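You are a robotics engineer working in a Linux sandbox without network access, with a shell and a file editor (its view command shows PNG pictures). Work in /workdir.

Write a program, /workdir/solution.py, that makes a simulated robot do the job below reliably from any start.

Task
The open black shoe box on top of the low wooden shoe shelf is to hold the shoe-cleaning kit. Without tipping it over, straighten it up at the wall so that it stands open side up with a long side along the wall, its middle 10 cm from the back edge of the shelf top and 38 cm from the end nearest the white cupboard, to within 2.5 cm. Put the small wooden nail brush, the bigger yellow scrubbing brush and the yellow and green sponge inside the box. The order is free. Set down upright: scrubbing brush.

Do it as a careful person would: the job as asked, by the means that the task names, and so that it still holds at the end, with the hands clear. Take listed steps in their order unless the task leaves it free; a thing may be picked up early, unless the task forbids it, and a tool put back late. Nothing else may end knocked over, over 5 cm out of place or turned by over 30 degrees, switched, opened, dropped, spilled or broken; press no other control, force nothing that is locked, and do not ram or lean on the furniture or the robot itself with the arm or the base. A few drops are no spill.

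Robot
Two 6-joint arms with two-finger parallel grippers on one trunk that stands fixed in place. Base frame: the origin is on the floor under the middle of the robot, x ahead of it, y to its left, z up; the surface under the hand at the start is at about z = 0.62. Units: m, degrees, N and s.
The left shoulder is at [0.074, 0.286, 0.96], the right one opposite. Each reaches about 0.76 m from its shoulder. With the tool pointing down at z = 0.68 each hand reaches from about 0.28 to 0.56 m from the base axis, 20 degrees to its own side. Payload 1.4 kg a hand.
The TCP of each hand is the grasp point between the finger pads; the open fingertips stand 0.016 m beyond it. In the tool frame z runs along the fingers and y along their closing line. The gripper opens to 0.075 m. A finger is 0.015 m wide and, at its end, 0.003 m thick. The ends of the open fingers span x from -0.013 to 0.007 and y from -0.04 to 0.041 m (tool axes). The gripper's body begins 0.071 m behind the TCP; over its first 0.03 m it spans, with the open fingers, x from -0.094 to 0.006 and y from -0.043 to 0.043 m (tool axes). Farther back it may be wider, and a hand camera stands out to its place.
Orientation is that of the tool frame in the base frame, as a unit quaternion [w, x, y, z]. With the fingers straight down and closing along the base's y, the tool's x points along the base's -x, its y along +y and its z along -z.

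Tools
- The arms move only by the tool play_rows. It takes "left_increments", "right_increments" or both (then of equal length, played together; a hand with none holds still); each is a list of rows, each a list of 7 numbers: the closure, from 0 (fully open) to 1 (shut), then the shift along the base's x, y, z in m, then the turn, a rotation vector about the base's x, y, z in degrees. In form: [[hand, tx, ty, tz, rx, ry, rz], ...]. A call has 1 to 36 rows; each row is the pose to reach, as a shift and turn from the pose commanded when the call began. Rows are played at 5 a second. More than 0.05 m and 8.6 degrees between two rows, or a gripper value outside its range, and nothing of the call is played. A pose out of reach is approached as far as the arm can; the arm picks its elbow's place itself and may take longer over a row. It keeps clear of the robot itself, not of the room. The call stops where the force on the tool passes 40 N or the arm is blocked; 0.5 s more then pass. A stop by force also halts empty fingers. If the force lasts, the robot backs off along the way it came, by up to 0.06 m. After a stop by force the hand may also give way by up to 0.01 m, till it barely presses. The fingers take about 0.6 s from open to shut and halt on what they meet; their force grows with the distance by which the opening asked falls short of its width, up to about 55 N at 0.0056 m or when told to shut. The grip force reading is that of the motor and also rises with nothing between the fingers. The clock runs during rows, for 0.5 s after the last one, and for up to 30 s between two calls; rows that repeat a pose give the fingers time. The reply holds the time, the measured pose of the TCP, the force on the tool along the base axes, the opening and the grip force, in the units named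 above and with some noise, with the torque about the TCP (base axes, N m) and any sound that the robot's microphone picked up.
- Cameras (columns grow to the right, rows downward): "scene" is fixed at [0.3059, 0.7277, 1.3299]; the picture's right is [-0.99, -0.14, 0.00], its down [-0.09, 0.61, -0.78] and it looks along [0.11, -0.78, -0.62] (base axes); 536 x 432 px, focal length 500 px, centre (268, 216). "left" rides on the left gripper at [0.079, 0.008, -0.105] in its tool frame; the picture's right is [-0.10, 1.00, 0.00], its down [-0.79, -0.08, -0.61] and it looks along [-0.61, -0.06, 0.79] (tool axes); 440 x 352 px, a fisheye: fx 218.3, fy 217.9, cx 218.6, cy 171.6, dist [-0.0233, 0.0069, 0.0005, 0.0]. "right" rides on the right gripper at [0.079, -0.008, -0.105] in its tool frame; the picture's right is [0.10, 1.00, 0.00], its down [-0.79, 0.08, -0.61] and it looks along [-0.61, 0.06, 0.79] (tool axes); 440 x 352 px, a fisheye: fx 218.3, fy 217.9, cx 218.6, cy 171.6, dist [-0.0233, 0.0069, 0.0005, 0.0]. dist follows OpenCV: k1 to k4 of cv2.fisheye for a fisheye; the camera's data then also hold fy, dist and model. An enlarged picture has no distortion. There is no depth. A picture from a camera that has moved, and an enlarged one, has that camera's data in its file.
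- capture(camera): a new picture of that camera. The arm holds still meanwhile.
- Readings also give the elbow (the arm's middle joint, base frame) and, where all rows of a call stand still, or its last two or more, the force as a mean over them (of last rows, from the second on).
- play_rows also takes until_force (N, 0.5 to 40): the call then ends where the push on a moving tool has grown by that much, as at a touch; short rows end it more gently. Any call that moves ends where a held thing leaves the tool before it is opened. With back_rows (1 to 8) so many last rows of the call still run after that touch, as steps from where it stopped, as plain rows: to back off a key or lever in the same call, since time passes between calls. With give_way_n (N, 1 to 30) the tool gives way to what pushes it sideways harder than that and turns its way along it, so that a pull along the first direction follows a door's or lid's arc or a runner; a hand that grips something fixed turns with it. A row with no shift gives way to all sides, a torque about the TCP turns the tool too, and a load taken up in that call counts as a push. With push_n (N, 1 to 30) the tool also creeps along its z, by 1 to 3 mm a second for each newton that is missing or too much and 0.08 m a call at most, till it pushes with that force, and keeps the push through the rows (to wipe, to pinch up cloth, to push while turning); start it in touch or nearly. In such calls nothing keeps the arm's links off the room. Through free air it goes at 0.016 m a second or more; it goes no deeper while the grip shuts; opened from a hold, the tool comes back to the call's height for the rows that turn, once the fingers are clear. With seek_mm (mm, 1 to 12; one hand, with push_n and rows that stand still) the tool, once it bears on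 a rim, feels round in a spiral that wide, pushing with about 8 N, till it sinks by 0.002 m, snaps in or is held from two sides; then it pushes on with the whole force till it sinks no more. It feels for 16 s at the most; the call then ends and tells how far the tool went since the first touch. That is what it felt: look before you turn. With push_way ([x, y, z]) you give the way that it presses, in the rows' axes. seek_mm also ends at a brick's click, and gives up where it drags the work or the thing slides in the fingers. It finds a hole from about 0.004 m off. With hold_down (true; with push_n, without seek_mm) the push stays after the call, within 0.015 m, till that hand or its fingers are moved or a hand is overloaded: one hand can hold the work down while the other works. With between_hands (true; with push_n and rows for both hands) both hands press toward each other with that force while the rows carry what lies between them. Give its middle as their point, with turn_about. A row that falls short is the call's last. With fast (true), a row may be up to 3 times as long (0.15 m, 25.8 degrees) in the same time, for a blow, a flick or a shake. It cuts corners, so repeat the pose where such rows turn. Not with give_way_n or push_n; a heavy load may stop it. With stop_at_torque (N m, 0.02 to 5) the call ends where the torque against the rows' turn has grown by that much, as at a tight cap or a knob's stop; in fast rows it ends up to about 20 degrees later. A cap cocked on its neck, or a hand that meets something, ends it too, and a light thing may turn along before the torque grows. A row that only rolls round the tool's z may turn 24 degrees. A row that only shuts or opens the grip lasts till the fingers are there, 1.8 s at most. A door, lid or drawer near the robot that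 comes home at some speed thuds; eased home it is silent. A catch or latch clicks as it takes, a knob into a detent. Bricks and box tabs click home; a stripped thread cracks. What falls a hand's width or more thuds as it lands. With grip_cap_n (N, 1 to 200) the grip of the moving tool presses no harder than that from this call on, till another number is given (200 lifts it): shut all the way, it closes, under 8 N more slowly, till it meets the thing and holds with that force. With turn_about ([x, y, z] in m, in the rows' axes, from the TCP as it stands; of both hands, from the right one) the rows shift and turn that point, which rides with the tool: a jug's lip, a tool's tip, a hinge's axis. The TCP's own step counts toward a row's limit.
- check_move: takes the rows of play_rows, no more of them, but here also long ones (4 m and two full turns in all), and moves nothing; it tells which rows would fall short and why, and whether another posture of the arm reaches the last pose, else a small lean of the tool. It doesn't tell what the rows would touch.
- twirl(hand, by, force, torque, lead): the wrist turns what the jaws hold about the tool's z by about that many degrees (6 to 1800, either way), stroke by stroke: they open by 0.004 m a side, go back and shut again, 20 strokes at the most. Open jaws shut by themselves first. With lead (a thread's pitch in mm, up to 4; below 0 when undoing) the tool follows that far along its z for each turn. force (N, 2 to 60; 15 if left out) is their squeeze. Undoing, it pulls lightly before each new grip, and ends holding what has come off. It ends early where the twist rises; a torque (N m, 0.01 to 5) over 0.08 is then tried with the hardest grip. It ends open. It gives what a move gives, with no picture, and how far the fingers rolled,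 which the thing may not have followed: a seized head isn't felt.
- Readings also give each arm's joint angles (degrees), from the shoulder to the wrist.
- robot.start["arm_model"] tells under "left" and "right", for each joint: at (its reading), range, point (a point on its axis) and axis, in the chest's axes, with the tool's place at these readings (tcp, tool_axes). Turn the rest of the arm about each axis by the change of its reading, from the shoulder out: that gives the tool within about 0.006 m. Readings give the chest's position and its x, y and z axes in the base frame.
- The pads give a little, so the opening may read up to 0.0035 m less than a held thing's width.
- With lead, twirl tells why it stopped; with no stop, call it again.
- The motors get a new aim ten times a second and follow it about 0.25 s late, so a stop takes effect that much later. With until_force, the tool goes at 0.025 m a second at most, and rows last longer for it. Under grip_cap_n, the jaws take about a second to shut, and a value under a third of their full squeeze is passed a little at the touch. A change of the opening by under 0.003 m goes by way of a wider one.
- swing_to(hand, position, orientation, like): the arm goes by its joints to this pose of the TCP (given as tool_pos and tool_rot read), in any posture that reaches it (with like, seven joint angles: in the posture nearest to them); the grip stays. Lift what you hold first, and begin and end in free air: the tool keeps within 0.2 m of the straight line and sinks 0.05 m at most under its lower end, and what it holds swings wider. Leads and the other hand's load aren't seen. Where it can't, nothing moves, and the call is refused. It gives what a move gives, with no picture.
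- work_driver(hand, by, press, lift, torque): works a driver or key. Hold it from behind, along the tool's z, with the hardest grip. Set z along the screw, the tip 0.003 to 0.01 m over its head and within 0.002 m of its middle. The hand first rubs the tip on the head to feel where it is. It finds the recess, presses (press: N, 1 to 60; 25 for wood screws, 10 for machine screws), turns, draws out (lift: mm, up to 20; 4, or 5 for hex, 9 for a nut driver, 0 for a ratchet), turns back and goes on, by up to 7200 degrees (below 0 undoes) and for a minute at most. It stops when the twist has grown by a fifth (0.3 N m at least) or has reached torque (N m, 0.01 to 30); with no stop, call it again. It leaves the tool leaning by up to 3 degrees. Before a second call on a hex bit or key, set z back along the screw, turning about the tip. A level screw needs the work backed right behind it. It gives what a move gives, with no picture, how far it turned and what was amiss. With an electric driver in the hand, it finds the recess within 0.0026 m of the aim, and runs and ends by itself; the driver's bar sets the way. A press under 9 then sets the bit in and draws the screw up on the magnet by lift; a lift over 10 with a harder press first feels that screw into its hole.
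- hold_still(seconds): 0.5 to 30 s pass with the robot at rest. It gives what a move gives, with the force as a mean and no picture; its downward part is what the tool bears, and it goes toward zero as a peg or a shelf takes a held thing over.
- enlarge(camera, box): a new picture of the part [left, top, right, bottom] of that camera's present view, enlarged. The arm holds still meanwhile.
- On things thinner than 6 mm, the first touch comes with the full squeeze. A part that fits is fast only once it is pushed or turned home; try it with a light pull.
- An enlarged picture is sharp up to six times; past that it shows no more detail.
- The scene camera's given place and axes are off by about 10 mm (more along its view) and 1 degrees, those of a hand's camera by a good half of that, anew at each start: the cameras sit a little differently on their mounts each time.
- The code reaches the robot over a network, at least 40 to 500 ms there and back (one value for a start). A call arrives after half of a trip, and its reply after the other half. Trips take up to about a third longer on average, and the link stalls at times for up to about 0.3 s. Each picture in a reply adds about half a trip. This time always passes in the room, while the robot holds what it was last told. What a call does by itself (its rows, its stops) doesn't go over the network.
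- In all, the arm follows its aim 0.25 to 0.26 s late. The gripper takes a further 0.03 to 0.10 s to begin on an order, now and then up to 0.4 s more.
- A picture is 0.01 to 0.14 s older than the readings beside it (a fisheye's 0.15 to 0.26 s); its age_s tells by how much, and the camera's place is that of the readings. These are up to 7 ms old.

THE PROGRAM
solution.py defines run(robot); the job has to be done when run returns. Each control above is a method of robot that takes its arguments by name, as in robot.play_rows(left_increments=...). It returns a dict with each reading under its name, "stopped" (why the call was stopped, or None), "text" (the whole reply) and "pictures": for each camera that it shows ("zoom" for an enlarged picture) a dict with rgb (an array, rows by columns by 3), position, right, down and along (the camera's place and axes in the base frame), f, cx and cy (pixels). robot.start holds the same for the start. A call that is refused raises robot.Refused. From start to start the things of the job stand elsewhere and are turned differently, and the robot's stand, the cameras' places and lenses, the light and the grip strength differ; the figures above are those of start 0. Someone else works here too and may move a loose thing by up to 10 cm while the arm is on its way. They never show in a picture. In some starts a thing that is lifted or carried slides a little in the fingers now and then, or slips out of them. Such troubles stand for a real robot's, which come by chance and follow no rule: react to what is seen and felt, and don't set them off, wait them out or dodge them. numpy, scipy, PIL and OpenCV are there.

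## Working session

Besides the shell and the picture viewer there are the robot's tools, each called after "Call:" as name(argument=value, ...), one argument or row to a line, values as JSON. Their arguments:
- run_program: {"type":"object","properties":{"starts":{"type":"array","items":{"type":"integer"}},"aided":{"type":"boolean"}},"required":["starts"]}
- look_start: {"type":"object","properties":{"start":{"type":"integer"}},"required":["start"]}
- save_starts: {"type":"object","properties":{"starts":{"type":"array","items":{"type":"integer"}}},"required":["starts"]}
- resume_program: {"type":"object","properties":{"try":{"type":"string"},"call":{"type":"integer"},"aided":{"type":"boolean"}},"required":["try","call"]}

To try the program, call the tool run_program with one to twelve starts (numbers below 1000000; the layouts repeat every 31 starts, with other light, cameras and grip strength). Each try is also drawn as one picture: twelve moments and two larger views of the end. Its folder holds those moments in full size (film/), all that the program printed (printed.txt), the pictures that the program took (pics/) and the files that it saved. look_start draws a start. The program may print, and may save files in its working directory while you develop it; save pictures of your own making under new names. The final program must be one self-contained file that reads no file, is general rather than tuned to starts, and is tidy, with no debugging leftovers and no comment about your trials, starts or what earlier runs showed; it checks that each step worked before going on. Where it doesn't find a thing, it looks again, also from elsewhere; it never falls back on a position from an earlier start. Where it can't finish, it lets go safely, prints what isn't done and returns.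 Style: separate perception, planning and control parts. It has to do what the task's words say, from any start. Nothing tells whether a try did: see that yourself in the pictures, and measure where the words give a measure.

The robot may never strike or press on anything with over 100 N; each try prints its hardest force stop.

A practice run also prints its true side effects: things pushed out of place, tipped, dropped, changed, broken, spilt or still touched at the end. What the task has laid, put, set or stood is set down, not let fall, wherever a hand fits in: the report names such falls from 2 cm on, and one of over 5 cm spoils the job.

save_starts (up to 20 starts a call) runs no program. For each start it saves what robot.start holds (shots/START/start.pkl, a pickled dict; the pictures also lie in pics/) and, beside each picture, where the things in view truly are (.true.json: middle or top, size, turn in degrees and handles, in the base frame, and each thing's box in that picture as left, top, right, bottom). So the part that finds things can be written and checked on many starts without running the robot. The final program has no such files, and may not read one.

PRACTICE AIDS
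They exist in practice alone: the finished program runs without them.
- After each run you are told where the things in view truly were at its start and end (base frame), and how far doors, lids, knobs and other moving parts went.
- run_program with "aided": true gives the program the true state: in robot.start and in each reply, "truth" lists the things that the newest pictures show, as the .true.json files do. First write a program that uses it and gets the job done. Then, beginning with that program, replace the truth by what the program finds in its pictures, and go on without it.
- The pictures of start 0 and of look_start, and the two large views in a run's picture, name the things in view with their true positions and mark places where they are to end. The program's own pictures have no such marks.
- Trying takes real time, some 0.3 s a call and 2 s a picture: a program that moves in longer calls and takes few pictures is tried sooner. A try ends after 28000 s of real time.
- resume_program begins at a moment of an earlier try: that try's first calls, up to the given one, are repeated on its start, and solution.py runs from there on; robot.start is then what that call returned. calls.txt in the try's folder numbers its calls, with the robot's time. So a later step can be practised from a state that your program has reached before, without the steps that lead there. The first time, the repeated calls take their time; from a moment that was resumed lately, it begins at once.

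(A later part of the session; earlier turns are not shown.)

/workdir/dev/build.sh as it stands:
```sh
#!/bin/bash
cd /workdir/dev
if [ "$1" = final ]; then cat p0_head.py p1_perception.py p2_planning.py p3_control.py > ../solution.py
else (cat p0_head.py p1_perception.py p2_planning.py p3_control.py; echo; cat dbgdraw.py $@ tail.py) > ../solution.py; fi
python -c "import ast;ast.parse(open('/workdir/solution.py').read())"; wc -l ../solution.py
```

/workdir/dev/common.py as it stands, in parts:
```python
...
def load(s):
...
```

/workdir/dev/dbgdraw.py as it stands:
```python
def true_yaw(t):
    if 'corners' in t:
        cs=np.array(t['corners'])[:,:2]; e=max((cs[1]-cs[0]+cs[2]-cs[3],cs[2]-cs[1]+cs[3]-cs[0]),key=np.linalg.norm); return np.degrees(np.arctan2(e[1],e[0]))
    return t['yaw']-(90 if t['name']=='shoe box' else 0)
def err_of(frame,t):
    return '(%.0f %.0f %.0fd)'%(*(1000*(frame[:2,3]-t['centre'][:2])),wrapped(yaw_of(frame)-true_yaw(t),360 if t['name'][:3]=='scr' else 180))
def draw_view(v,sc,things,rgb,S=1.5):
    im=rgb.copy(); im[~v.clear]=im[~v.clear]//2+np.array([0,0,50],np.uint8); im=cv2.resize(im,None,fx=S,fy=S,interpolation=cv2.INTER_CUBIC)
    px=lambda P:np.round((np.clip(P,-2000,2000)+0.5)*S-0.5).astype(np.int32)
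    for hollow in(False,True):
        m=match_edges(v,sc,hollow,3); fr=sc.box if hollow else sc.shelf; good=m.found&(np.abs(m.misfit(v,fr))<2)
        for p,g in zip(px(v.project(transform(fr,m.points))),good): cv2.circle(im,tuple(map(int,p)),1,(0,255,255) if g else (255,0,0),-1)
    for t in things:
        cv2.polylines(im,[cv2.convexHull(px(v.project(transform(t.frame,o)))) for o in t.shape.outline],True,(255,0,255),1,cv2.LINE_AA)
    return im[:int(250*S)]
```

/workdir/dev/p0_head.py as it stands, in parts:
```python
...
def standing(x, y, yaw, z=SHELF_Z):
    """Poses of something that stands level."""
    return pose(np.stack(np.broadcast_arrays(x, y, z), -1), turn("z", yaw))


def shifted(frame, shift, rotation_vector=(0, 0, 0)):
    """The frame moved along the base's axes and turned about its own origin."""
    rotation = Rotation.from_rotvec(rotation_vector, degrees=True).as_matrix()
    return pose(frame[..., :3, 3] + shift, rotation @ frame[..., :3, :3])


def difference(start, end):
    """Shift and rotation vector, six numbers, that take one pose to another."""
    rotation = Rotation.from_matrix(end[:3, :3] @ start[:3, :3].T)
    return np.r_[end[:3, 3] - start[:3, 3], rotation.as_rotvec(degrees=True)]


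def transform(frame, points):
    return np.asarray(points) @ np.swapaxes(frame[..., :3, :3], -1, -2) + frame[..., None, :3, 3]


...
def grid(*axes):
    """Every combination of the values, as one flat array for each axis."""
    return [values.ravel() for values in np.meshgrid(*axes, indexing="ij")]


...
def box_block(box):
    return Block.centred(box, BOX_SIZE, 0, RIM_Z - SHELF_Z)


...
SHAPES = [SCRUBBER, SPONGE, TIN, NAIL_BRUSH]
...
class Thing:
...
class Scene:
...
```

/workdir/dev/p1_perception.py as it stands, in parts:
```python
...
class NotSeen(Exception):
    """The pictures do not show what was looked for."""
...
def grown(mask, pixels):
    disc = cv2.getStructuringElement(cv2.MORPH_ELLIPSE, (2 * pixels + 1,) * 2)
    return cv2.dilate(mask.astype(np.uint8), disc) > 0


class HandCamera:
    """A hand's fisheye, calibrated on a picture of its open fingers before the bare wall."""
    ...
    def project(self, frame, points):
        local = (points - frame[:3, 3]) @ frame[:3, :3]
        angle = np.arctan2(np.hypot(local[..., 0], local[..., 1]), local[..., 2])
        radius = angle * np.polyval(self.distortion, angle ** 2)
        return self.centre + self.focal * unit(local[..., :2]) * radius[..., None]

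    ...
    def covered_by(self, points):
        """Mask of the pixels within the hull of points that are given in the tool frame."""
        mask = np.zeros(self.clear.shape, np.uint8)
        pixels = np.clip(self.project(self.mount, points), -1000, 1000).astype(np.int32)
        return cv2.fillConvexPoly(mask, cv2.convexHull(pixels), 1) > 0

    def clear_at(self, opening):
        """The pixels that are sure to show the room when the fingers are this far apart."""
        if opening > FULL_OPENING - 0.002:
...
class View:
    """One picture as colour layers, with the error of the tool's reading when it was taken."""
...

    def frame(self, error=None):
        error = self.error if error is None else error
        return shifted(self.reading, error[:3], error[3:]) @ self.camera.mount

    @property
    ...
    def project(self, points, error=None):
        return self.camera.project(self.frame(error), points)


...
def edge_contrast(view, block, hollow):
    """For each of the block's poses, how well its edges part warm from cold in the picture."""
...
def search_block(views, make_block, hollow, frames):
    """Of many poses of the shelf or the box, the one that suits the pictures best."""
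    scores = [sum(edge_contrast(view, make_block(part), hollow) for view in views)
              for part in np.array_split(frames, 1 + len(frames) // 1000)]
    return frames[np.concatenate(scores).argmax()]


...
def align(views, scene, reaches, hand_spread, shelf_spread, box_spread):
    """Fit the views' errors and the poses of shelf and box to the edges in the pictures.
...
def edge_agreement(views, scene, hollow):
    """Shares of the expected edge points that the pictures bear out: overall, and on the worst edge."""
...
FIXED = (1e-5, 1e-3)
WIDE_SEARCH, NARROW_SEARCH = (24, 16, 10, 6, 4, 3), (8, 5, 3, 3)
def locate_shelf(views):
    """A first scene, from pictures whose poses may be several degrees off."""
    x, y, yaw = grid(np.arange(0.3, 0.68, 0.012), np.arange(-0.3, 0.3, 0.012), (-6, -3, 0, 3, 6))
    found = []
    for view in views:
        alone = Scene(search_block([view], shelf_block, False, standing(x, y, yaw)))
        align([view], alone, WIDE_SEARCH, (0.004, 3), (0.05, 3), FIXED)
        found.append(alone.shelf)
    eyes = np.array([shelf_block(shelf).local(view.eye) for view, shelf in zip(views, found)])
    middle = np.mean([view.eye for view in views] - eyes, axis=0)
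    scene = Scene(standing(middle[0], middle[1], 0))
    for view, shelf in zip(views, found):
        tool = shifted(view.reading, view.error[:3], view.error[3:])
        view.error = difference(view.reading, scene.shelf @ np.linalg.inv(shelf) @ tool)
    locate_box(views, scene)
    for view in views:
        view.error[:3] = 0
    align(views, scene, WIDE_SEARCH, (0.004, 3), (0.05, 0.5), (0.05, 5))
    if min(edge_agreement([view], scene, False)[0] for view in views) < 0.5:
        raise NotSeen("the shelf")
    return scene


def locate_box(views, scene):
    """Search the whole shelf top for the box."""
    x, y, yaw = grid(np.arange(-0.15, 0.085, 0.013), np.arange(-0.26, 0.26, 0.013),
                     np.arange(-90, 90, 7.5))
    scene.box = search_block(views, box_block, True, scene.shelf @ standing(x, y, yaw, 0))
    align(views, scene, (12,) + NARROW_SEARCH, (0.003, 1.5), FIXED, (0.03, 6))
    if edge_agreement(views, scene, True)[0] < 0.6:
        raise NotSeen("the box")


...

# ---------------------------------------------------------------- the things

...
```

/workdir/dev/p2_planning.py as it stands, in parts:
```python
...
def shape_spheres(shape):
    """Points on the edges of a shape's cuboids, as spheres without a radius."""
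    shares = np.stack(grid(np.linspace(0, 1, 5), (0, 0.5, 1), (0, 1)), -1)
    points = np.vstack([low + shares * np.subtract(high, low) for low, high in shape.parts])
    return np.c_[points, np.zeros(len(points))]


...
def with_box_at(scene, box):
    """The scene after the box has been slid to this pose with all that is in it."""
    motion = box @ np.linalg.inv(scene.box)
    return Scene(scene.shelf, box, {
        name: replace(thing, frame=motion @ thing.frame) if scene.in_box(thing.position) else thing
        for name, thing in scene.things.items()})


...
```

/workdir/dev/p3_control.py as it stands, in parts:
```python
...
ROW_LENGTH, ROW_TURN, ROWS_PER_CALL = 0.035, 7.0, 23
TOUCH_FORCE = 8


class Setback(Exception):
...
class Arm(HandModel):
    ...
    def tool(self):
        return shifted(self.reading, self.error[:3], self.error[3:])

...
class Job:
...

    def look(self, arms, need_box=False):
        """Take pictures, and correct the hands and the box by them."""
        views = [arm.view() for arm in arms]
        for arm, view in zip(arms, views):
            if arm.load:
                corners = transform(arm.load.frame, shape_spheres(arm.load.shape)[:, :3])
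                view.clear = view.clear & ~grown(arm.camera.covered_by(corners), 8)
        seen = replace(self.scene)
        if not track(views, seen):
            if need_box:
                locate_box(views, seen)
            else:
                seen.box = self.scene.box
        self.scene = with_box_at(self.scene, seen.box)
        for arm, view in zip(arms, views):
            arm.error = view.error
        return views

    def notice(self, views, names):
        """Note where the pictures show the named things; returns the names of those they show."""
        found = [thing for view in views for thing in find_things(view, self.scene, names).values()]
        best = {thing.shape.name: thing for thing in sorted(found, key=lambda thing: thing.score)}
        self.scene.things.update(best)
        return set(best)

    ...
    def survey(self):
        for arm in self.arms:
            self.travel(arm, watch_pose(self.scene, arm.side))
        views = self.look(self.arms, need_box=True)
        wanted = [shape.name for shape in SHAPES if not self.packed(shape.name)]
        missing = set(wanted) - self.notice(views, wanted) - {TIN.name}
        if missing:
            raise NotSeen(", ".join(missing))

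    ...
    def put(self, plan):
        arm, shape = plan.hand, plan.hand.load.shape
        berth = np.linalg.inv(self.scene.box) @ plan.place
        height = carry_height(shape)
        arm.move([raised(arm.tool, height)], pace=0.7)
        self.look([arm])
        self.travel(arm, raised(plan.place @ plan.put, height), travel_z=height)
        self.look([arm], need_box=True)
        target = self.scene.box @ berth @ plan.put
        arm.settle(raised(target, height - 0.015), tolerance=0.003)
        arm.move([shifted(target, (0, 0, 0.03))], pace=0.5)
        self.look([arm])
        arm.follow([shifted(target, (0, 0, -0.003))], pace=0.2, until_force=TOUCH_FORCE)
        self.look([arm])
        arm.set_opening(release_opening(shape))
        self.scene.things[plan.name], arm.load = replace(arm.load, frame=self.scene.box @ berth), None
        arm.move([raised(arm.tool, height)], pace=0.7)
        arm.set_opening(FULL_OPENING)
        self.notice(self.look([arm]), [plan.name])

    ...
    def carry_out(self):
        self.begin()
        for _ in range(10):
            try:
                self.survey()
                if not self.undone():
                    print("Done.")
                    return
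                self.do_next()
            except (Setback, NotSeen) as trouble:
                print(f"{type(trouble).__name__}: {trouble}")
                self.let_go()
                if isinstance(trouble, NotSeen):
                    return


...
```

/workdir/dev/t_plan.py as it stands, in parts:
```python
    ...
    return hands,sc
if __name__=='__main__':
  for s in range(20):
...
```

```bash
cd /workdir; head -42 runs/005_start0/log.txt; wc -l dev/p*.py
```

```text
#1 3s begin l n11 g0.00  p(381 279 978) 1/35/0 F(3 -1 2) w74.9/0  
#3 5s begin l n8 g0.00  p(348 203 962) -1/1/-0 F(-4 1 -2) w74.9/0  
#4 8s begin r n9 g0.00  p(380 -279 979) -0/35/0 F(1 0 1) w74.9/0  
#6 11s begin r n8 g0.00  p(348 -281 961) 0/1/-0 F(-4 -1 -1) w74.9/0  
#9 15s survey>travel l n5 g0.00  p(362 256 957) 2/8/-2 F(1 -0 -1) w74.9/0  
#10 17s survey>travel r n6 g0.00  p(364 -360 958) -1/6/-0 F(1 -1 -1) w74.9/0  
  #12 look e(-0 -1 0|1.9 0.8 -2.0) e(-1 -2 0|0.0 -1.0 0.9) agree 0.84 0.33 box (-0 0 0d) | nai3 1.00 (0 1 0d) | pol2 1.00 (540 -371 68d) | scr0 1.00 (-2 0 -0d) | spo1 1.00 (-1 0 1d)
#13 24s take>travel r n13 g0.00  p(416 -376 698) -61/-15/-1 F(-3 2 1) w74.9/0  
  #14 look e(2 -2 -1|-0.0 -1.9 1.2) agree 0.65 0.72 box (-0 0 0d) | spo1 1.00 (-1 1 0d)
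#15 26s take r n4 g0.00  p(416 -374 683) -62/-17/-2 F(-3 0 1) w74.9/0  
  #16 look e(3 -2 -1|-0.0 -1.7 1.2) agree 0.20 0.00 box (-0 0 0d) | spo1 1.00 (-0 1 0d)
#17 28s take r n4 g0.00  p(416 -374 678) -62/-17/-1 F(-1 0 2) w74.9/0  
#18 30s take r n4 g0.00  p(414 -374 678) -62/-17/-1 F(-1 1 2) w74.9/0  
#19 32s take r n7 g0.00 until=12 p(411 -374 644) -62/-17/-2 F(-4 1 3) w74.9/0  
  #20 look e(3 -2 -1|0.3 -1.8 1.1) agree 0.00 0.00 box (-0 0 0d)
#21 35s take r n3 g1.00 grip_=12 p(412 -374 643) -62/-17/-1 F(5 -3 0) w48.4/8  
  #22 look e(2 -2 -1|0.3 -1.6 1.0) agree 0.00 0.00 box (-0 0 0d)
#23 38s put r n10 g1.00  p(407 -371 789) -62/-18/-2 F(-1 0 -4) w48.4/7  
  #24 look e(3 -2 -2|0.0 -1.4 0.6) agree 0.76 0.74 box (2 -1 -0d)
#25 44s put>travel r n24 g1.00  p(440 -136 799) 90/-16/3 F(4 4 -2) w48.4/7  
#26 46s put>travel r n4 g1.00  p(443 -114 800) 104/-15/3 F(1 -1 -2) w48.4/7  
  #27 look e(2 -2 -2|-0.8 -0.8 0.7) agree 0.89 1.00 box (65 -42 -15d)
#28 49s put r n7 g1.00  p(486 -151 796) 91/-15/-0 F(-5 -3 0) w48.4/8  
#29 50s put r n4 g1.00  p(485 -156 786) 89/-15/0 F(-2 -2 1) w48.4/7  
#30 53s put r n10 g1.00  p(500 -182 740) 88/-24/-3 F(-5 -4 18) w46.0/8  
  #31 look e(3 -1 0|-1.7 -1.0 0.5) agree 0.30 0.00 box (64 -11 -18d)
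#32 55s put r n18 g1.00 until=8 p(498 -192 751) 88/-28/-3 F(3 3 4) w46.0/9 stopped in row 4 (right hand): the force on the tool changed by as much as was asked; the commanded pose now lies on the row's line, as far along as the tool got 
  #33 look e(1 -1 -1|-1.1 -1.0 0.2) agree 0.05 0.00 box (61 -8 -17d)
#34 57s put r n3 g0.00  p(500 -186 746) 88/-26/-3 F(2 1 3) w74.9/0  
#35 59s put r n6 g0.00  p(497 -185 783) 88/-25/-2 F(1 1 -3) w74.9/0  
#36 60s put r n3 g0.00  p(497 -185 784) 88/-25/-2 F(2 2 -3) w74.9/0  
  #37 look e(-1 -2 -3|-0.3 -1.2 0.3) agree 0.00 0.00 box (62 -11 -18d) | pol2 0.82 (537 -377 27d) | spo MISSING
#38 65s survey>travel r n17 g0.00  p(367 -357 969) -0/7/-0 F(4 -1 1) w74.9/0  
  #40 look e(-0 -1 1|2.0 0.8 -2.1) e(0 -2 -0|0.1 -0.8 1.1) agree 0.81 0.31 box (-0 0 -0d) | nai3 0.98 (0 1 1d) | pol2 0.98 (539 -371 -3d) | scr0 1.00 (-1 -0 -0d)
PRINT Setback: no hand can put the nail brush into the box
  #42 look e(-0 -2 0|2.0 0.8 -2.0) e(0 -2 -1|0.1 -0.7 1.0) agree 0.85 0.57 box (-0 0 -1d) | nai3 0.98 (1 1 0d) | pol2 1.00 (539 -371 -3d) | scr0 1.00 (-2 -0 -0d)
PRINT Setback: no hand can put the nail brush into the box
  #44 look e(0 -2 0|2.0 0.8 -2.0) e(-0 -2 -1|0.1 -0.8 1.0) agree 0.85 0.50 box (-0 0 -1d) | nai3 1.00 (1 1 1d) | pol2 1.00 (539 -371 104d) | scr0 1.00 (-1 0 -0d)
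PRINT Setback: no hand can put the nail brush into the box
  #46 look e(0 -2 0|2.0 0.8 -2.0) e(-1 -2 -0|0.1 -0.8 1.0) agree 0.83 0.50 box (-0 0 -0d) | nai3 0.98 (0 1 0d) | pol2 1.00 (539 -371 -3d) | scr0 1.00 (-1 -0 -0d)
PRINT Setback: no hand can put the nail brush into the box
  #48 look e(1 -1 0|2.0 0.9 -2.1) e(-1 -2 -0|0.1 -0.8 1.0) agree 0.85 0.50 box (-0 0 -0d) | nai3 0.98 (0 1 0d) | pol2 1.00 (539 -372 -3d) | scr0 0.98 (-2 0 -0d)
  214 dev/p0_head.py
  471 dev/p1_perception.py
  388 dev/p2_planning.py
  284 dev/p3_control.py
  106 dev/proto.py
 1463 total
```

View /workdir/runs/005_start0/film.png

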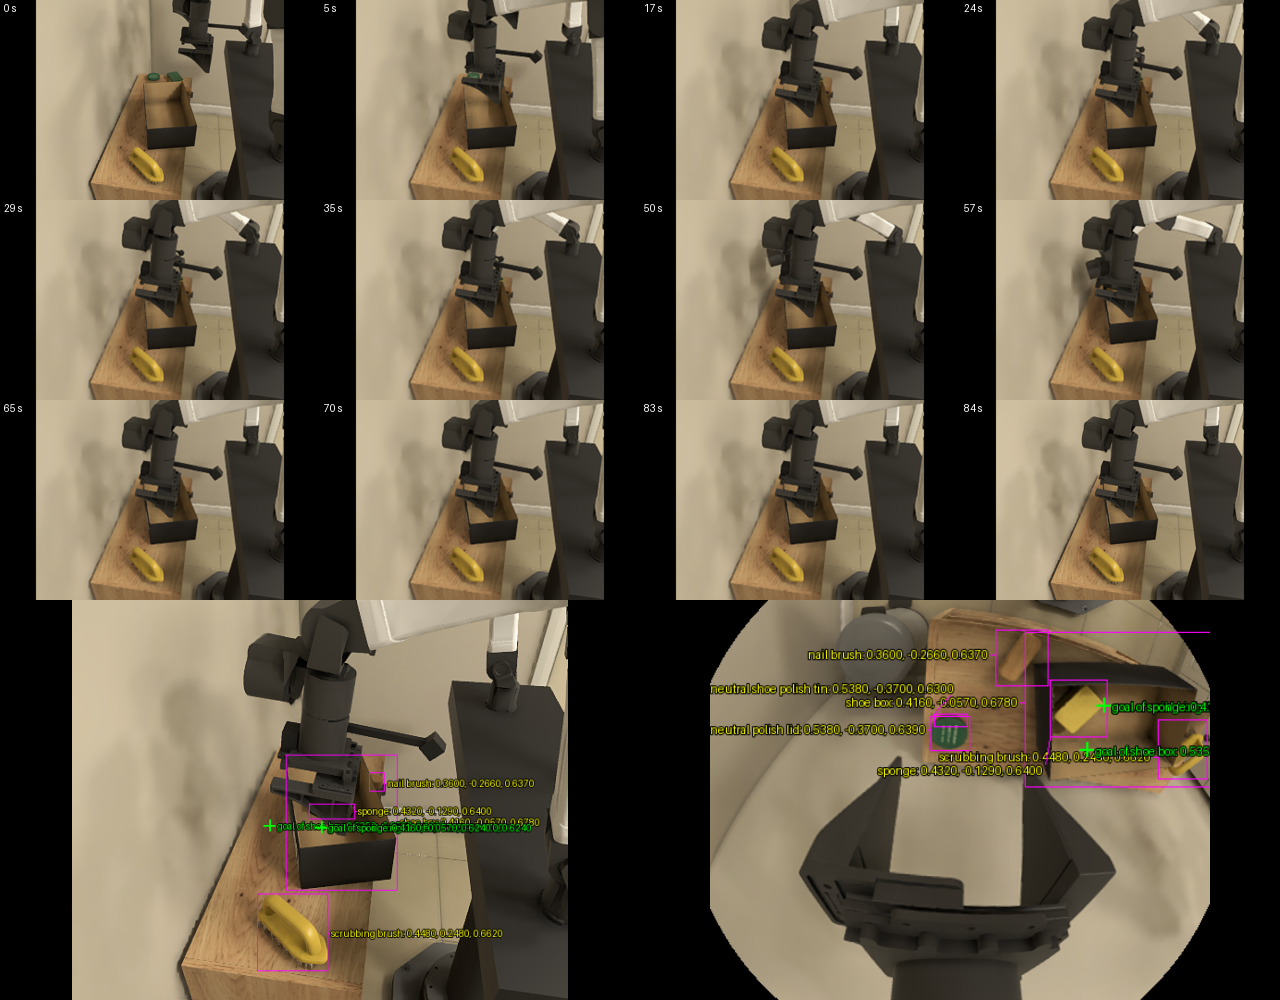

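```bash
cd /workdir/dev; cat > rec.py <<'E'
import sys,pickle,time,glob,os
os.chdir('/workdir/dev')
exec(''.join(open(f).read() for f in('p0_head.py','p1_perception.py','p2_planning.py','p3_control.py','dbgdraw.py')))
np.set_printoptions(precision=2,suppress=True,linewidth=200)
def load_run(r):
    d=pickle.load(open(f'../runs/{r}/views.pkl','rb')); cams={}
    for h,c in d['cams'].items():
        if c: cams[h]=HandCamera.__new__(HandCamera); cams[h].__dict__.update(c)
    return {v['n']:v for v in d['views']},cams
def remake(v,cams,after=True):
    view=View(cams[v['side']],v['rgb'],v['reading'],v['error'] if after and 'error' in v else v['error0'],v['width'])
    sc=Scene(v['shelf'],v['box'] if after and 'box' in v else v['box0'],{n:Thing(SHAPES[i],f) for n,(i,f) in v['things'].items()}) if 'shelf' in v else None
    return view,sc
def sheet(ims,cols=3,name='m'):
    ims=ims+[ims[0]*0]*(-len(ims)%cols)
    cv2.imwrite(f'/workdir/view/{name}.png',np.vstack([np.hstack(ims[i:i+cols]) for i in range(0,len(ims),cols)])[...,::-1])
if __name__=='__main__':
    ims=[]; S=float(os.environ.get('S',1))
    for a in sys.argv[1:]:
        if '_' in a: V,cams=load_run(a); run_=a; continue
        v=V[int(a)]; view,sc=remake(v,cams)
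        th=[Thing(SHAPES[i],f) for i,f in v['found']]
        ld=v.get('load1') or v['load']
        if ld: th.append(Thing(SHAPES[ld[0]],shifted(view.reading,view.error[:3],view.error[3:])@ld[1]))
        im=draw_view(view,sc,th,v['rgb'],S) if sc and not os.environ.get('RAW') else cv2.resize(v['rgb'][:250],None,fx=S,fy=S,interpolation=cv2.INTER_CUBIC)
        im=np.ascontiguousarray(im); cv2.putText(im,f"{run_[9:]}#{a}",(2,12),0,0.4,(255,255,0)); ims.append(im)
    sheet(ims,min(3,len(ims)))
E
python rec.py 005_start0 16 20 22 24 27 40
```

```text
(no output)
```

View /workdir/view/m.png

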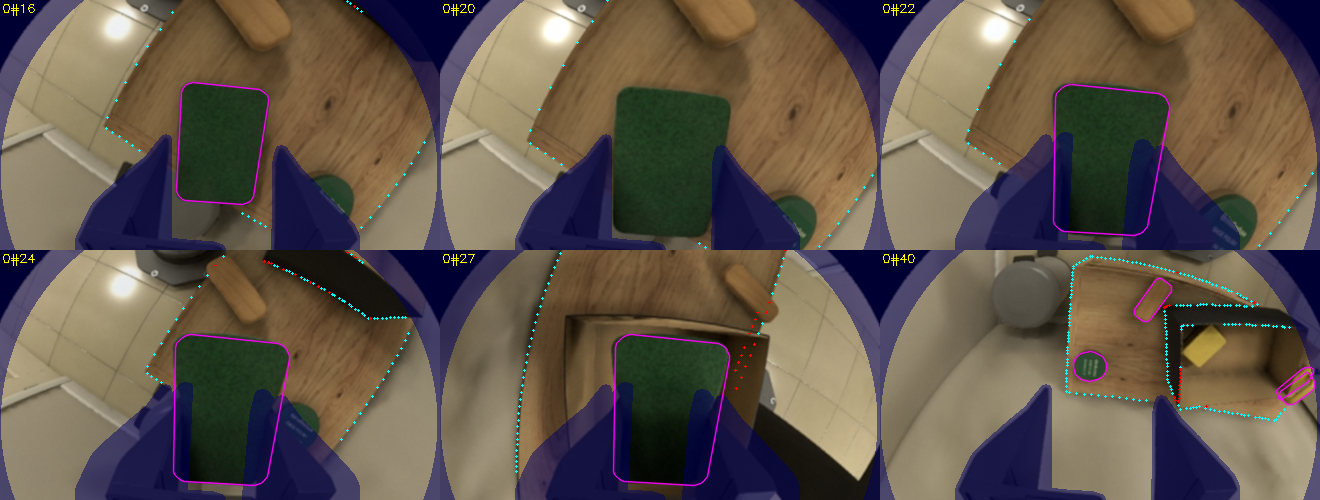

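```bash
cd /workdir/dev; RAW=1 S=1.6 python rec.py 005_start0 27 37
```

```text
(no output)
```

View /workdir/view/m.png

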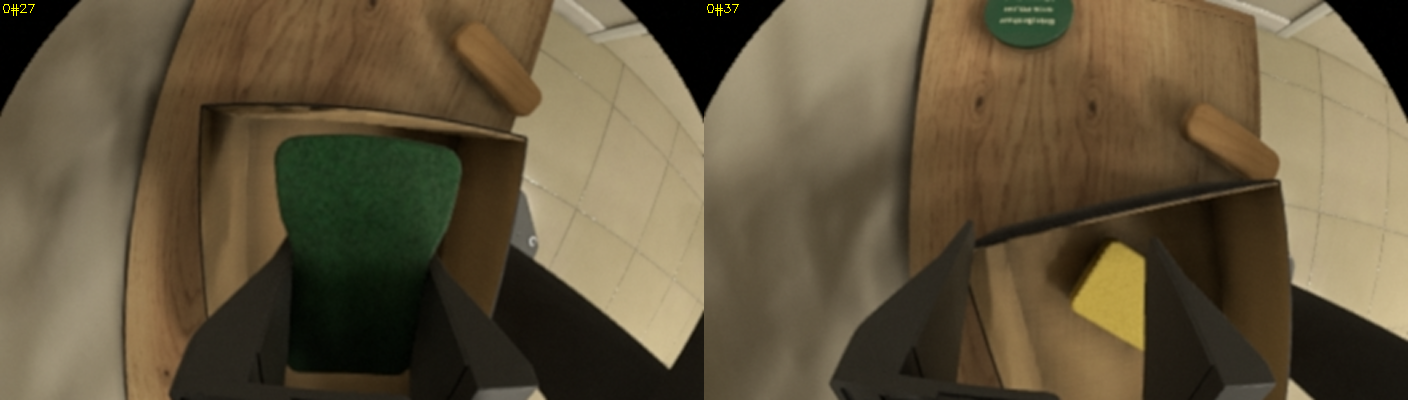

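```bash
cd /workdir/dev; python - <<'E'
s=open('p1_perception.py').read()
a=s.index('def locate_box'); b=s.index('# ---------------------------------------------------------------- the things')
s=s[:a]+'''def search_box(views, scene):
    """Search the whole shelf top for the box."""
    x, y, yaw = grid(np.arange(-0.15, 0.085, 0.013), np.arange(-0.26, 0.26, 0.013),
                     np.arange(-90, 90, 7.5))
    scene.box = search_block(views, box_block, True, scene.shelf @ standing(x, y, yaw, 0))
    align(views, scene, (12,) + NARROW_SEARCH, FIXED, FIXED, (0.03, 6))


def locate_hands(views, scene):
    """Correct the views' errors by the edges of shelf and box, taking both to be where they were."""
    align(views, replace(scene), (12,) + NARROW_SEARCH, (0.003, 1.5), FIXED, (0.002, 0.5))


def locate_box(views, scene):
    """The box's pose: near the believed one, unless another suits the pictures better."""
    seen = replace(scene)
    align(views, seen, NARROW_SEARCH, (0.002, 1.0), FIXED, (0.01, 3))
    overall, worst = edge_agreement(views, seen, True)
    if overall < 0.8 or worst < 0.3:
        elsewhere = replace(scene)
        search_box(views, elsewhere)
        here, there = (sum(edge_contrast(view, box_block(option.box), True) for view in views)
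                       for option in (seen, elsewhere))
        seen = elsewhere if there > 1.05 * here else seen
    if edge_agreement(views, seen, True)[0] < 0.55:
        raise NotSeen("the box")
    return seen.box


'''+s[b:]
s=s.replace('''    locate_box(views, scene)
    for view in views:
        view.error[:3] = 0''','''    search_box(views, scene)
    for view in views:
        view.error[:3] = 0''')
s=s.replace('''    def frame(self, error=None):
        error = self.error if error is None else error
        return shifted(self.reading, error[:3], error[3:]) @ self.camera.mount
''','''    def tool(self, error=None):
        error = self.error if error is None else error
        return shifted(self.reading, error[:3], error[3:])

    def frame(self, error=None):
        return self.tool(error) @ self.camera.mount

    def hide(self, points):
        """Ignore the part of the picture that something within these points may cover."""
        covered = self.camera.covered_by(transform(np.linalg.inv(self.tool()), points))
        self.clear = self.clear & ~grown(covered, 8)
''')
s=s.replace('''        mask = np.zeros(self.clear.shape, np.uint8)
        pixels = np.clip(self.project(self.mount, points), -1000, 1000).astype(np.int32)
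        return cv2.fillConvexPoly(mask, cv2.convexHull(pixels), 1) > 0
''','''        mask = np.zeros(self.clear.shape, np.uint8)
        ahead = points[(points - self.mount[:3, 3]) @ self.mount[:3, 2] > 0]
        if len(ahead):
            cv2.fillConvexPoly(mask, cv2.convexHull(self.project(self.mount, ahead).astype(np.int32)), 1)
        return mask > 0
''')
s=s.replace('''        tool = shifted(view.reading, view.error[:3], view.error[3:])
        view.error = difference(view.reading, scene.shelf @ np.linalg.inv(shelf) @ tool)''','''        view.error = difference(view.reading, scene.shelf @ np.linalg.inv(shelf) @ view.tool())''')
open('p1_perception.py','w').write(s)
s=open('p3_control.py').read()
a=s.index('    def look('); b=s.index('    def notice(')
s=s[:a]+'''    def look(self, arms):
        """Take pictures and correct the hands by them; with both hands, also the box."""
        views = [arm.view() for arm in arms]
        for arm, view in zip(arms, views):
            for other in self.arms:
                if other.load:
                    view.hide(transform(other.tool @ other.load.frame, shape_spheres(other.load.shape)[:, :3]))
                if other is not arm:
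                    view.hide(transform(other.tool, HAND_BOUNDS))
        locate_hands(views, self.scene)
        if len(arms) > 1:
            self.scene = with_box_at(self.scene, locate_box(views, self.scene))
        for arm, view in zip(arms, views):
            arm.error = view.error
        return views

'''+s[b:]
s=s.replace('self.look(self.arms, need_box=True)','self.look(self.arms)').replace('self.look([arm], need_box=True)','self.look(self.arms)')
s=s.replace('TOUCH_FORCE = 8\n','TOUCH_FORCE = 8\nHAND_BOUNDS = np.stack(grid((-0.095, 0, 0.095), (-0.05, 0.05), (-0.26, -0.16, -0.07, 0.016)), -1)\n')
s=s.replace("if isinstance(trouble, NotSeen):","if isinstance(trouble, NotSeen) or 'no hand' in str(trouble):")
open('p3_control.py','w').write(s)
E
./build.sh
```

```text
1452 ../solution.py
```

Call:
run_program(
  starts=[0],
  aided=true,
)

```text
start 0: the program ran to its end; ended at 223 s after 133 calls; force stops 0; side effects: none; picture: runs/006_start0/film.png
truly, at the start (base frame, m): shoe box middle [0.413, -0.026, 0.678], turned 105.0 degrees; shoe shelf top top [0.475, -0.05, 0.62], turned -90.0 degrees; nail brush middle [0.36, -0.266, 0.637], turned -22.0 degrees; shoe box top [0.413, -0.026, 0.624], turned 105.0 degrees; scrubbing brush middle [0.448, 0.248, 0.662], turned 144.0 degrees; sponge middle [0.415, -0.375, 0.636]
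truly, at the end (base frame, m): shoe box middle [0.535, -0.059, 0.678], turned 89.0 degrees; shoe shelf top top [0.475, -0.05, 0.62], turned -90.0 degrees; nail brush middle [0.499, -0.028, 0.641], turned 90.0 degrees; shoe box top [0.535, -0.059, 0.624], turned 89.0 degrees; scrubbing brush middle [0.568, -0.004, 0.666], turned 89.0 degrees; sponge middle [0.535, -0.145, 0.64]; neutral polish lid middle [0.538, -0.37, 0.639], turned 0.0 degrees; neutral shoe polish tin middle [0.538, -0.37, 0.63], turned 0.0 degrees
truly, parts that move: pedal bin lid turns from 0 (shut) to 94 (open) degrees: -0 at the start, -0 to -0 on the way, -0 at the end
Setback: the scrubbing brush has moved
Setback: the left arm was stopped: stopped in row 9 (left hand): the held thing left the tool; the commanded pose is now the measured one
Done.
```

```bash
cd /workdir; tail -n +23 runs/006_start0/log.txt | cut -c1-210
```

```text
#29 49s put r n4 g1.00  p(437 -110 786) 104/-15/0 F(3 2 -0) w47.6/7  
#30 52s put r n10 g1.00  p(436 -108 686) 104/-15/0 F(-3 -4 2) w47.6/7  
  #31 look e(3 -2 1|0.0 -0.7 0.5) agree 0.63 0.62 box (-0 -0 -0d)
#32 55s put r n10 g1.00 until=8 p(436 -110 647) 104/-16/1 F(-4 -2 5) w47.6/8  
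  #33 look e(3 -2 1|0.0 -0.7 0.5) agree 0.00 0.00 box (-0 -0 -0d)
#34 57s put r n3 g0.00  p(436 -110 648) 104/-16/1 F(-2 -2 1) w74.5/0  
#35 60s put r n10 g0.00  p(431 -115 779) 104/-16/2 F(0 -0 -3) w74.5/0  
#36 61s put r n3 g0.00  p(431 -115 779) 104/-16/2 F(-0 0 -3) w74.5/0  
  #37 look e(3 -1 0|-0.1 -0.7 1.1) agree 0.45 0.64 box (-0 -0 -0d) | spo1 1.00 (-2 -4 0d)
#38 66s survey>travel r n19 g0.00  p(364 -356 964) -1/7/-1 F(2 -0 -0) w74.5/0  
  #40 look e(-0 -1 0|2.0 0.8 -1.9) e(1 -2 -0|0.1 -0.9 1.1) agree 0.84 0.18 box (0 0 0d) | nai3 1.00 (1 1 -0d) | pol2 1.00 (540 -371 -2d) | scr0 1.00 (-2 0 -0d) | spo1 1.00 (-1 -2 -1d)
#41 74s take>travel r n12 g0.00  p(336 -258 702) -24/0/8 F(0 -0 2) w74.5/0  
  #42 look e(3 -3 2|0.0 -1.3 0.8) agree 0.78 0.50 box (0 0 0d) | nai3 1.00 (1 1 0d)
#43 76s take r n5 g0.20  p(360 -262 682) -23/-1/9 F(-2 2 3) w60.5/0  
  #44 look e(4 -3 2|0.3 -1.1 1.0) agree 0.83 0.65 box (0 0 0d) | nai3 0.97 (2 -0 0d)
#45 78s take r n4 g0.20  p(360 -265 678) -23/-1/9 F(-1 1 2) w60.5/0  
#46 80s take r n7 g0.20 until=12 p(360 -266 644) -23/-1/8 F(-2 -0 3) w60.5/0  
  #47 look e(4 -2 2|0.0 -1.1 1.0) agree 0.62 0.27 box (0 0 0d)
#48 83s take r n3 g1.00 grip_=40 p(362 -267 643) -23/-0/8 F(-1 0 2) w36.3/36  
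  #49 look e(4 -2 2|-0.1 -1.1 0.9) agree 0.62 0.40 box (0 0 0d)
#50 86s put r n10 g1.00  p(356 -267 790) -23/-2/8 F(0 0 -4) w36.3/37  
  #51 look e(2 -2 2|0.2 -1.2 1.0) agree 0.90 0.00 box (0 0 0d)
#52 91s put>travel r n22 g1.00  p(376 -5 806) 104/1/11 F(-7 -7 -0) w36.3/38  
  #54 look e(-1 -2 -0|2.2 0.7 -1.9) e(3 -1 0|0.7 -0.9 0.8) agree 0.89 0.82 box (-1 -0 0d)
#55 94s put r n5 g1.00  p(371 -4 788) 105/-0/10 F(-1 -1 2) w36.3/37  
#56 97s put r n10 g1.00  p(368 -6 676) 105/-1/10 F(-3 -3 2) w36.3/37  
  #57 look e(3 -1 -0|0.4 -1.0 1.0) agree 0.65 0.67 box (-1 -0 0d)
#58 99s put r n8 g1.00 until=8 p(370 -5 650) 104/-0/10 F(-4 -4 4) w36.3/37  
  #59 look e(3 -1 0|0.4 -0.9 1.0) agree 0.30 1.00 box (-1 -0 0d)
#60 102s put r n3 g0.33  p(369 -5 650) 104/-1/10 F(1 0 0) w50.3/0  
#61 105s put r n10 g0.33  p(367 -9 785) 104/-1/11 F(-0 -0 -1) w50.3/0  
#62 106s put r n3 g0.00  p(368 -8 788) 104/-1/11 F(-1 -1 -2) w74.9/0  
  #63 look e(4 -0 3|0.6 -0.0 1.1) agree 0.88 0.83 box (-1 -0 0d) | nai3 0.70 (-3 -1 -1d)
#64 111s survey>travel r n19 g0.00  p(360 -358 957) -1/8/-1 F(0 2 -1) w74.9/0  
  #66 look e(-0 -1 0|2.0 0.8 -1.9) e(1 -1 1|0.1 -0.9 1.2) agree 0.82 0.09 box (0 0 -0d) | pol2 1.00 (541 -371 -5d) | scr0 1.00 (-1 0 -0d) | spo1 1.00 (-1 -1 -1d)
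#67 117s take>travel l n10 g0.00  p(435 258 745) -34/10/-1 F(-3 0 2) w74.9/0  
  #68 look e(2 -1 1|1.6 0.5 -1.7) agree 0.73 0.22 box (0 0 -0d) | scr0 1.00 (0 -1 -0d)
PRINT Setback: the scrubbing brush has moved
#69 120s survey>travel l n10 g0.00  p(360 256 952) 1/8/-2 F(2 -0 -1) w74.9/0  
  #71 look e(1 -1 -0|1.8 0.9 -2.1) e(0 -1 1|0.0 -0.9 1.1) agree 0.84 0.09 box (0 0 -0d) | pol2 1.00 (540 -371 -5d) | scr0 0.98 (0 -0 -0d) | spo1 1.00 (-1 -1 -2d)
#72 126s take>travel l n11 g0.00  p(492 235 748) -32/11/-1 F(-4 1 2) w74.9/0  
  #73 look e(2 -0 1|2.0 0.4 -1.6) agree 0.79 0.38 box (0 0 -0d) | scr0 1.00 (-1 -0 -0d)
#74 129s take l n5 g0.33  p(511 219 734) -34/10/-1 F(-5 1 2) w49.9/0  
  #75 look e(1 0 1|2.0 0.5 -1.8) agree 0.76 0.48 box (0 0 -0d) | scr0 0.95 (-2 0 -0d)
#76 131s take l n4 g0.33  p(508 218 730) -34/10/-1 F(-2 1 0) w49.9/0  
#77 132s take l n4 g0.33  p(507 218 728) -34/10/-1 F(1 1 1) w49.9/0  
#78 135s take l n7 g0.33 until=12 p(505 219 690) -34/9/-2 F(-2 -0 2) w49.9/0  
  #79 look e(2 -0 1|2.0 0.4 -1.8) agree 0.74 0.43 box (0 0 -0d)
#80 137s take l n3 g1.00 grip_=50 p(504 219 690) -33/9/-2 F(-3 0 2) w25.0/55  
  #81 look e(1 -0 1|1.9 0.3 -1.7) agree 0.56 0.37 box (0 0 -0d)
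#82 140s put l n10 g1.00  p(500 219 812) -33/8/-2 F(-3 0 1) w0.0/39 stopped in row 9 (left hand): the held thing left the tool; the commanded pose is now the measured one 
PRINT Setback: the left arm was stopped: stopped in row 9 (left hand): the held thing left the tool; the commanded pose is now the measured one
#83 142s let_go l n3 g0.81  p(500 220 811) -33/8/-2 F(1 -0 1) w14.0/0  
#84 143s let_go l n4 g0.81  p(500 220 811) -33/8/-2 F(1 -0 1) w14.0/0  
#85 145s let_go l n3 g0.00  p(500 219 811) -33/8/-2 F(-1 -0 0) w74.9/0  
#86 148s survey>travel l n9 g0.00  p(363 254 954) 1/8/-2 F(4 -1 1) w74.9/0  
  #88 look e(-0 -1 -1|1.8 0.8 -2.1) e(0 -1 1|-0.0 -1.0 1.0) agree 0.85 0.27 box (0 1 -0d) | pol2 1.00 (540 -371 22d) | scr0 1.00 (-1 -0 -1d) | spo1 1.00 (-2 -2 -1d)
#89 155s take>travel l n11 g0.00  p(480 225 747) -33/10/-1 F(-4 1 2) w74.9/0  
  #90 look e(2 0 1|1.9 0.4 -1.5) agree 0.75 0.28 box (0 1 -0d) | scr0 1.00 (-1 -0 -0d)
#91 157s take l n5 g0.33  p(504 206 734) -35/10/-1 F(-5 2 1) w49.9/0  
  #92 look e(2 1 1|2.0 0.3 -1.8) agree 0.78 0.35 box (0 1 -0d) | scr0 1.00 (-2 0 -1d)
#93 159s take l n4 g0.33  p(501 206 730) -35/10/-1 F(-1 1 1) w49.9/0  
#94 160s take l n4 g0.33  p(500 206 727) -35/9/-1 F(-1 0 1) w49.9/0  
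#95 163s take l n7 g0.33 until=12 p(497 206 692) -35/9/-2 F(-2 0 2) w49.9/0  
  #96 look e(2 0 1|2.0 0.3 -1.8) agree 0.69 0.42 box (0 1 -0d)
#97 165s take l n3 g1.00 grip_=50 p(497 206 691) -35/9/-2 F(-4 0 2) w25.4/55  
  #98 look e(2 0 1|2.0 0.3 -1.8) agree 0.68 0.32 box (0 1 -0d)
#99 168s put l n10 g1.00  p(492 208 829) -35/7/-2 F(0 0 -4) w25.4/55  
  #100 look e(1 0 1|1.9 0.6 -2.3) agree 0.78 0.56 box (0 1 -0d)
#101 171s put>travel l n9 g1.00  p(431 29 860) -72/12/1 F(-6 4 -2) w25.4/55  
  #103 look e(3 1 -1|1.3 -1.0 -2.2) e(-0 -2 1|0.1 -1.1 1.0) agree 0.67 0.20 box (-1 1 0d)
#104 174s put l n5 g1.00  p(425 30 834) -73/9/-1 F(-5 4 -1) w25.4/55  
#105 177s put l n10 g1.00  p(427 27 730) -73/9/-1 F(-1 0 0) w25.4/56  
  #106 look e(3 1 -1|1.5 -1.3 -2.3) agree 0.19 0.25 box (-1 1 0d)
#107 180s put l n9 g1.00 until=8 p(426 28 697) -73/9/-1 F(0 -1 3) w25.4/55  
  #108 look e(4 1 0|2.4 -1.4 -1.9) agree 0.95 0.88 box (-1 1 0d)
#109 182s put l n3 g0.47  p(425 29 695) -73/9/-1 F(-4 2 3) w40.2/0  
#110 185s put l n10 g0.47  p(422 32 834) -73/8/-2 F(-0 -0 -2) w40.2/0  
#111 186s put l n3 g0.00  p(422 31 835) -73/8/-2 F(2 -0 -2) w74.9/0  
  #112 look e(4 2 -2|2.4 -0.7 -1.6) agree 0.26 0.27 box (-1 1 0d) | scr0 0.79 (-4 1 -1d)
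#113 190s survey>travel l n14 g0.00  p(362 254 968) 1/8/-2 F(4 -1 1) w74.9/0  
  #115 look e(1 -0 -2|1.8 0.9 -2.2) e(0 -2 1|0.0 -1.0 1.0) agree 0.82 0.18 box (0 1 -0d) | pol2 1.00 (540 -371 22d) | spo1 1.00 (-2 -1 -1d)
#116 196s slide_box>travel l n14 g0.00  p(320 -47 803) -72/22/1 F(-2 4 0) w74.9/0  
  #118 look e(4 4 -2|3.2 -1.9 -0.5) e(-0 -3 0|0.1 -1.1 1.0) agree 0.89 0.71 box (-2 0 0d)
#119 199s slide_box l n5 g0.52  p(318 -58 773) -75/23/-3 F(-2 3 1) w35.9/0  
#120 200s slide_box l n4 g0.52  p(320 -58 773) -74/23/-3 F(-2 1 1) w35.9/0  
#121 202s slide_box l n4 g0.52  p(319 -58 773) -75/23/-3 F(0 -0 1) w35.9/0  
#122 203s slide_box l n4 g0.52  p(319 -56 772) -74/23/-3 F(0 -1 0) w35.9/0  
#123 206s slide_box l n9 g0.52 until=12 p(319 -56 720) -74/23/-3 F(-2 2 3) w35.9/0  
#124 209s slide_box l n3 g1.00 grip_=40 p(318 -58 720) -74/23/-3 F(-1 2 2) w2.7/34  
  #125 look e(4 4 -3|3.3 -1.6 -0.4) agree 0.45 1.00 box (-5 -1 0d)
#126 213s slide_box l n16 g1.00  p(436 -63 720) -89/23/-2 F(-6 4 1) w2.7/33  
#127 214s slide_box l n4 g1.00  p(437 -63 720) -89/23/-2 F(-7 4 2) w2.7/34  
  #128 look e(5 4 -4|2.6 -1.7 -1.5) agree 0.40 1.00 box (-1 3 1d)
#129 216s slide_box l n3 g0.52  p(438 -64 720) -89/23/-1 F(1 -1 1) w35.5/0  
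#130 218s slide_box l n7 g0.52  p(434 -56 782) -89/22/-3 F(0 -1 -2) w35.5/0  
#131 223s survey>travel l n17 g0.00  p(360 250 972) 1/7/-2 F(-0 -0 -2) w74.5/0  
  #133 look e(1 2 -3|1.5 0.8 -2.3) e(-0 -1 2|-0.1 -1.0 0.9) agree 0.93 0.80 box (0 1 0d) | pol2 1.00 (540 -371 68d) | spo1 1.00 (-1 -1 0d)
PRINT Done.
```

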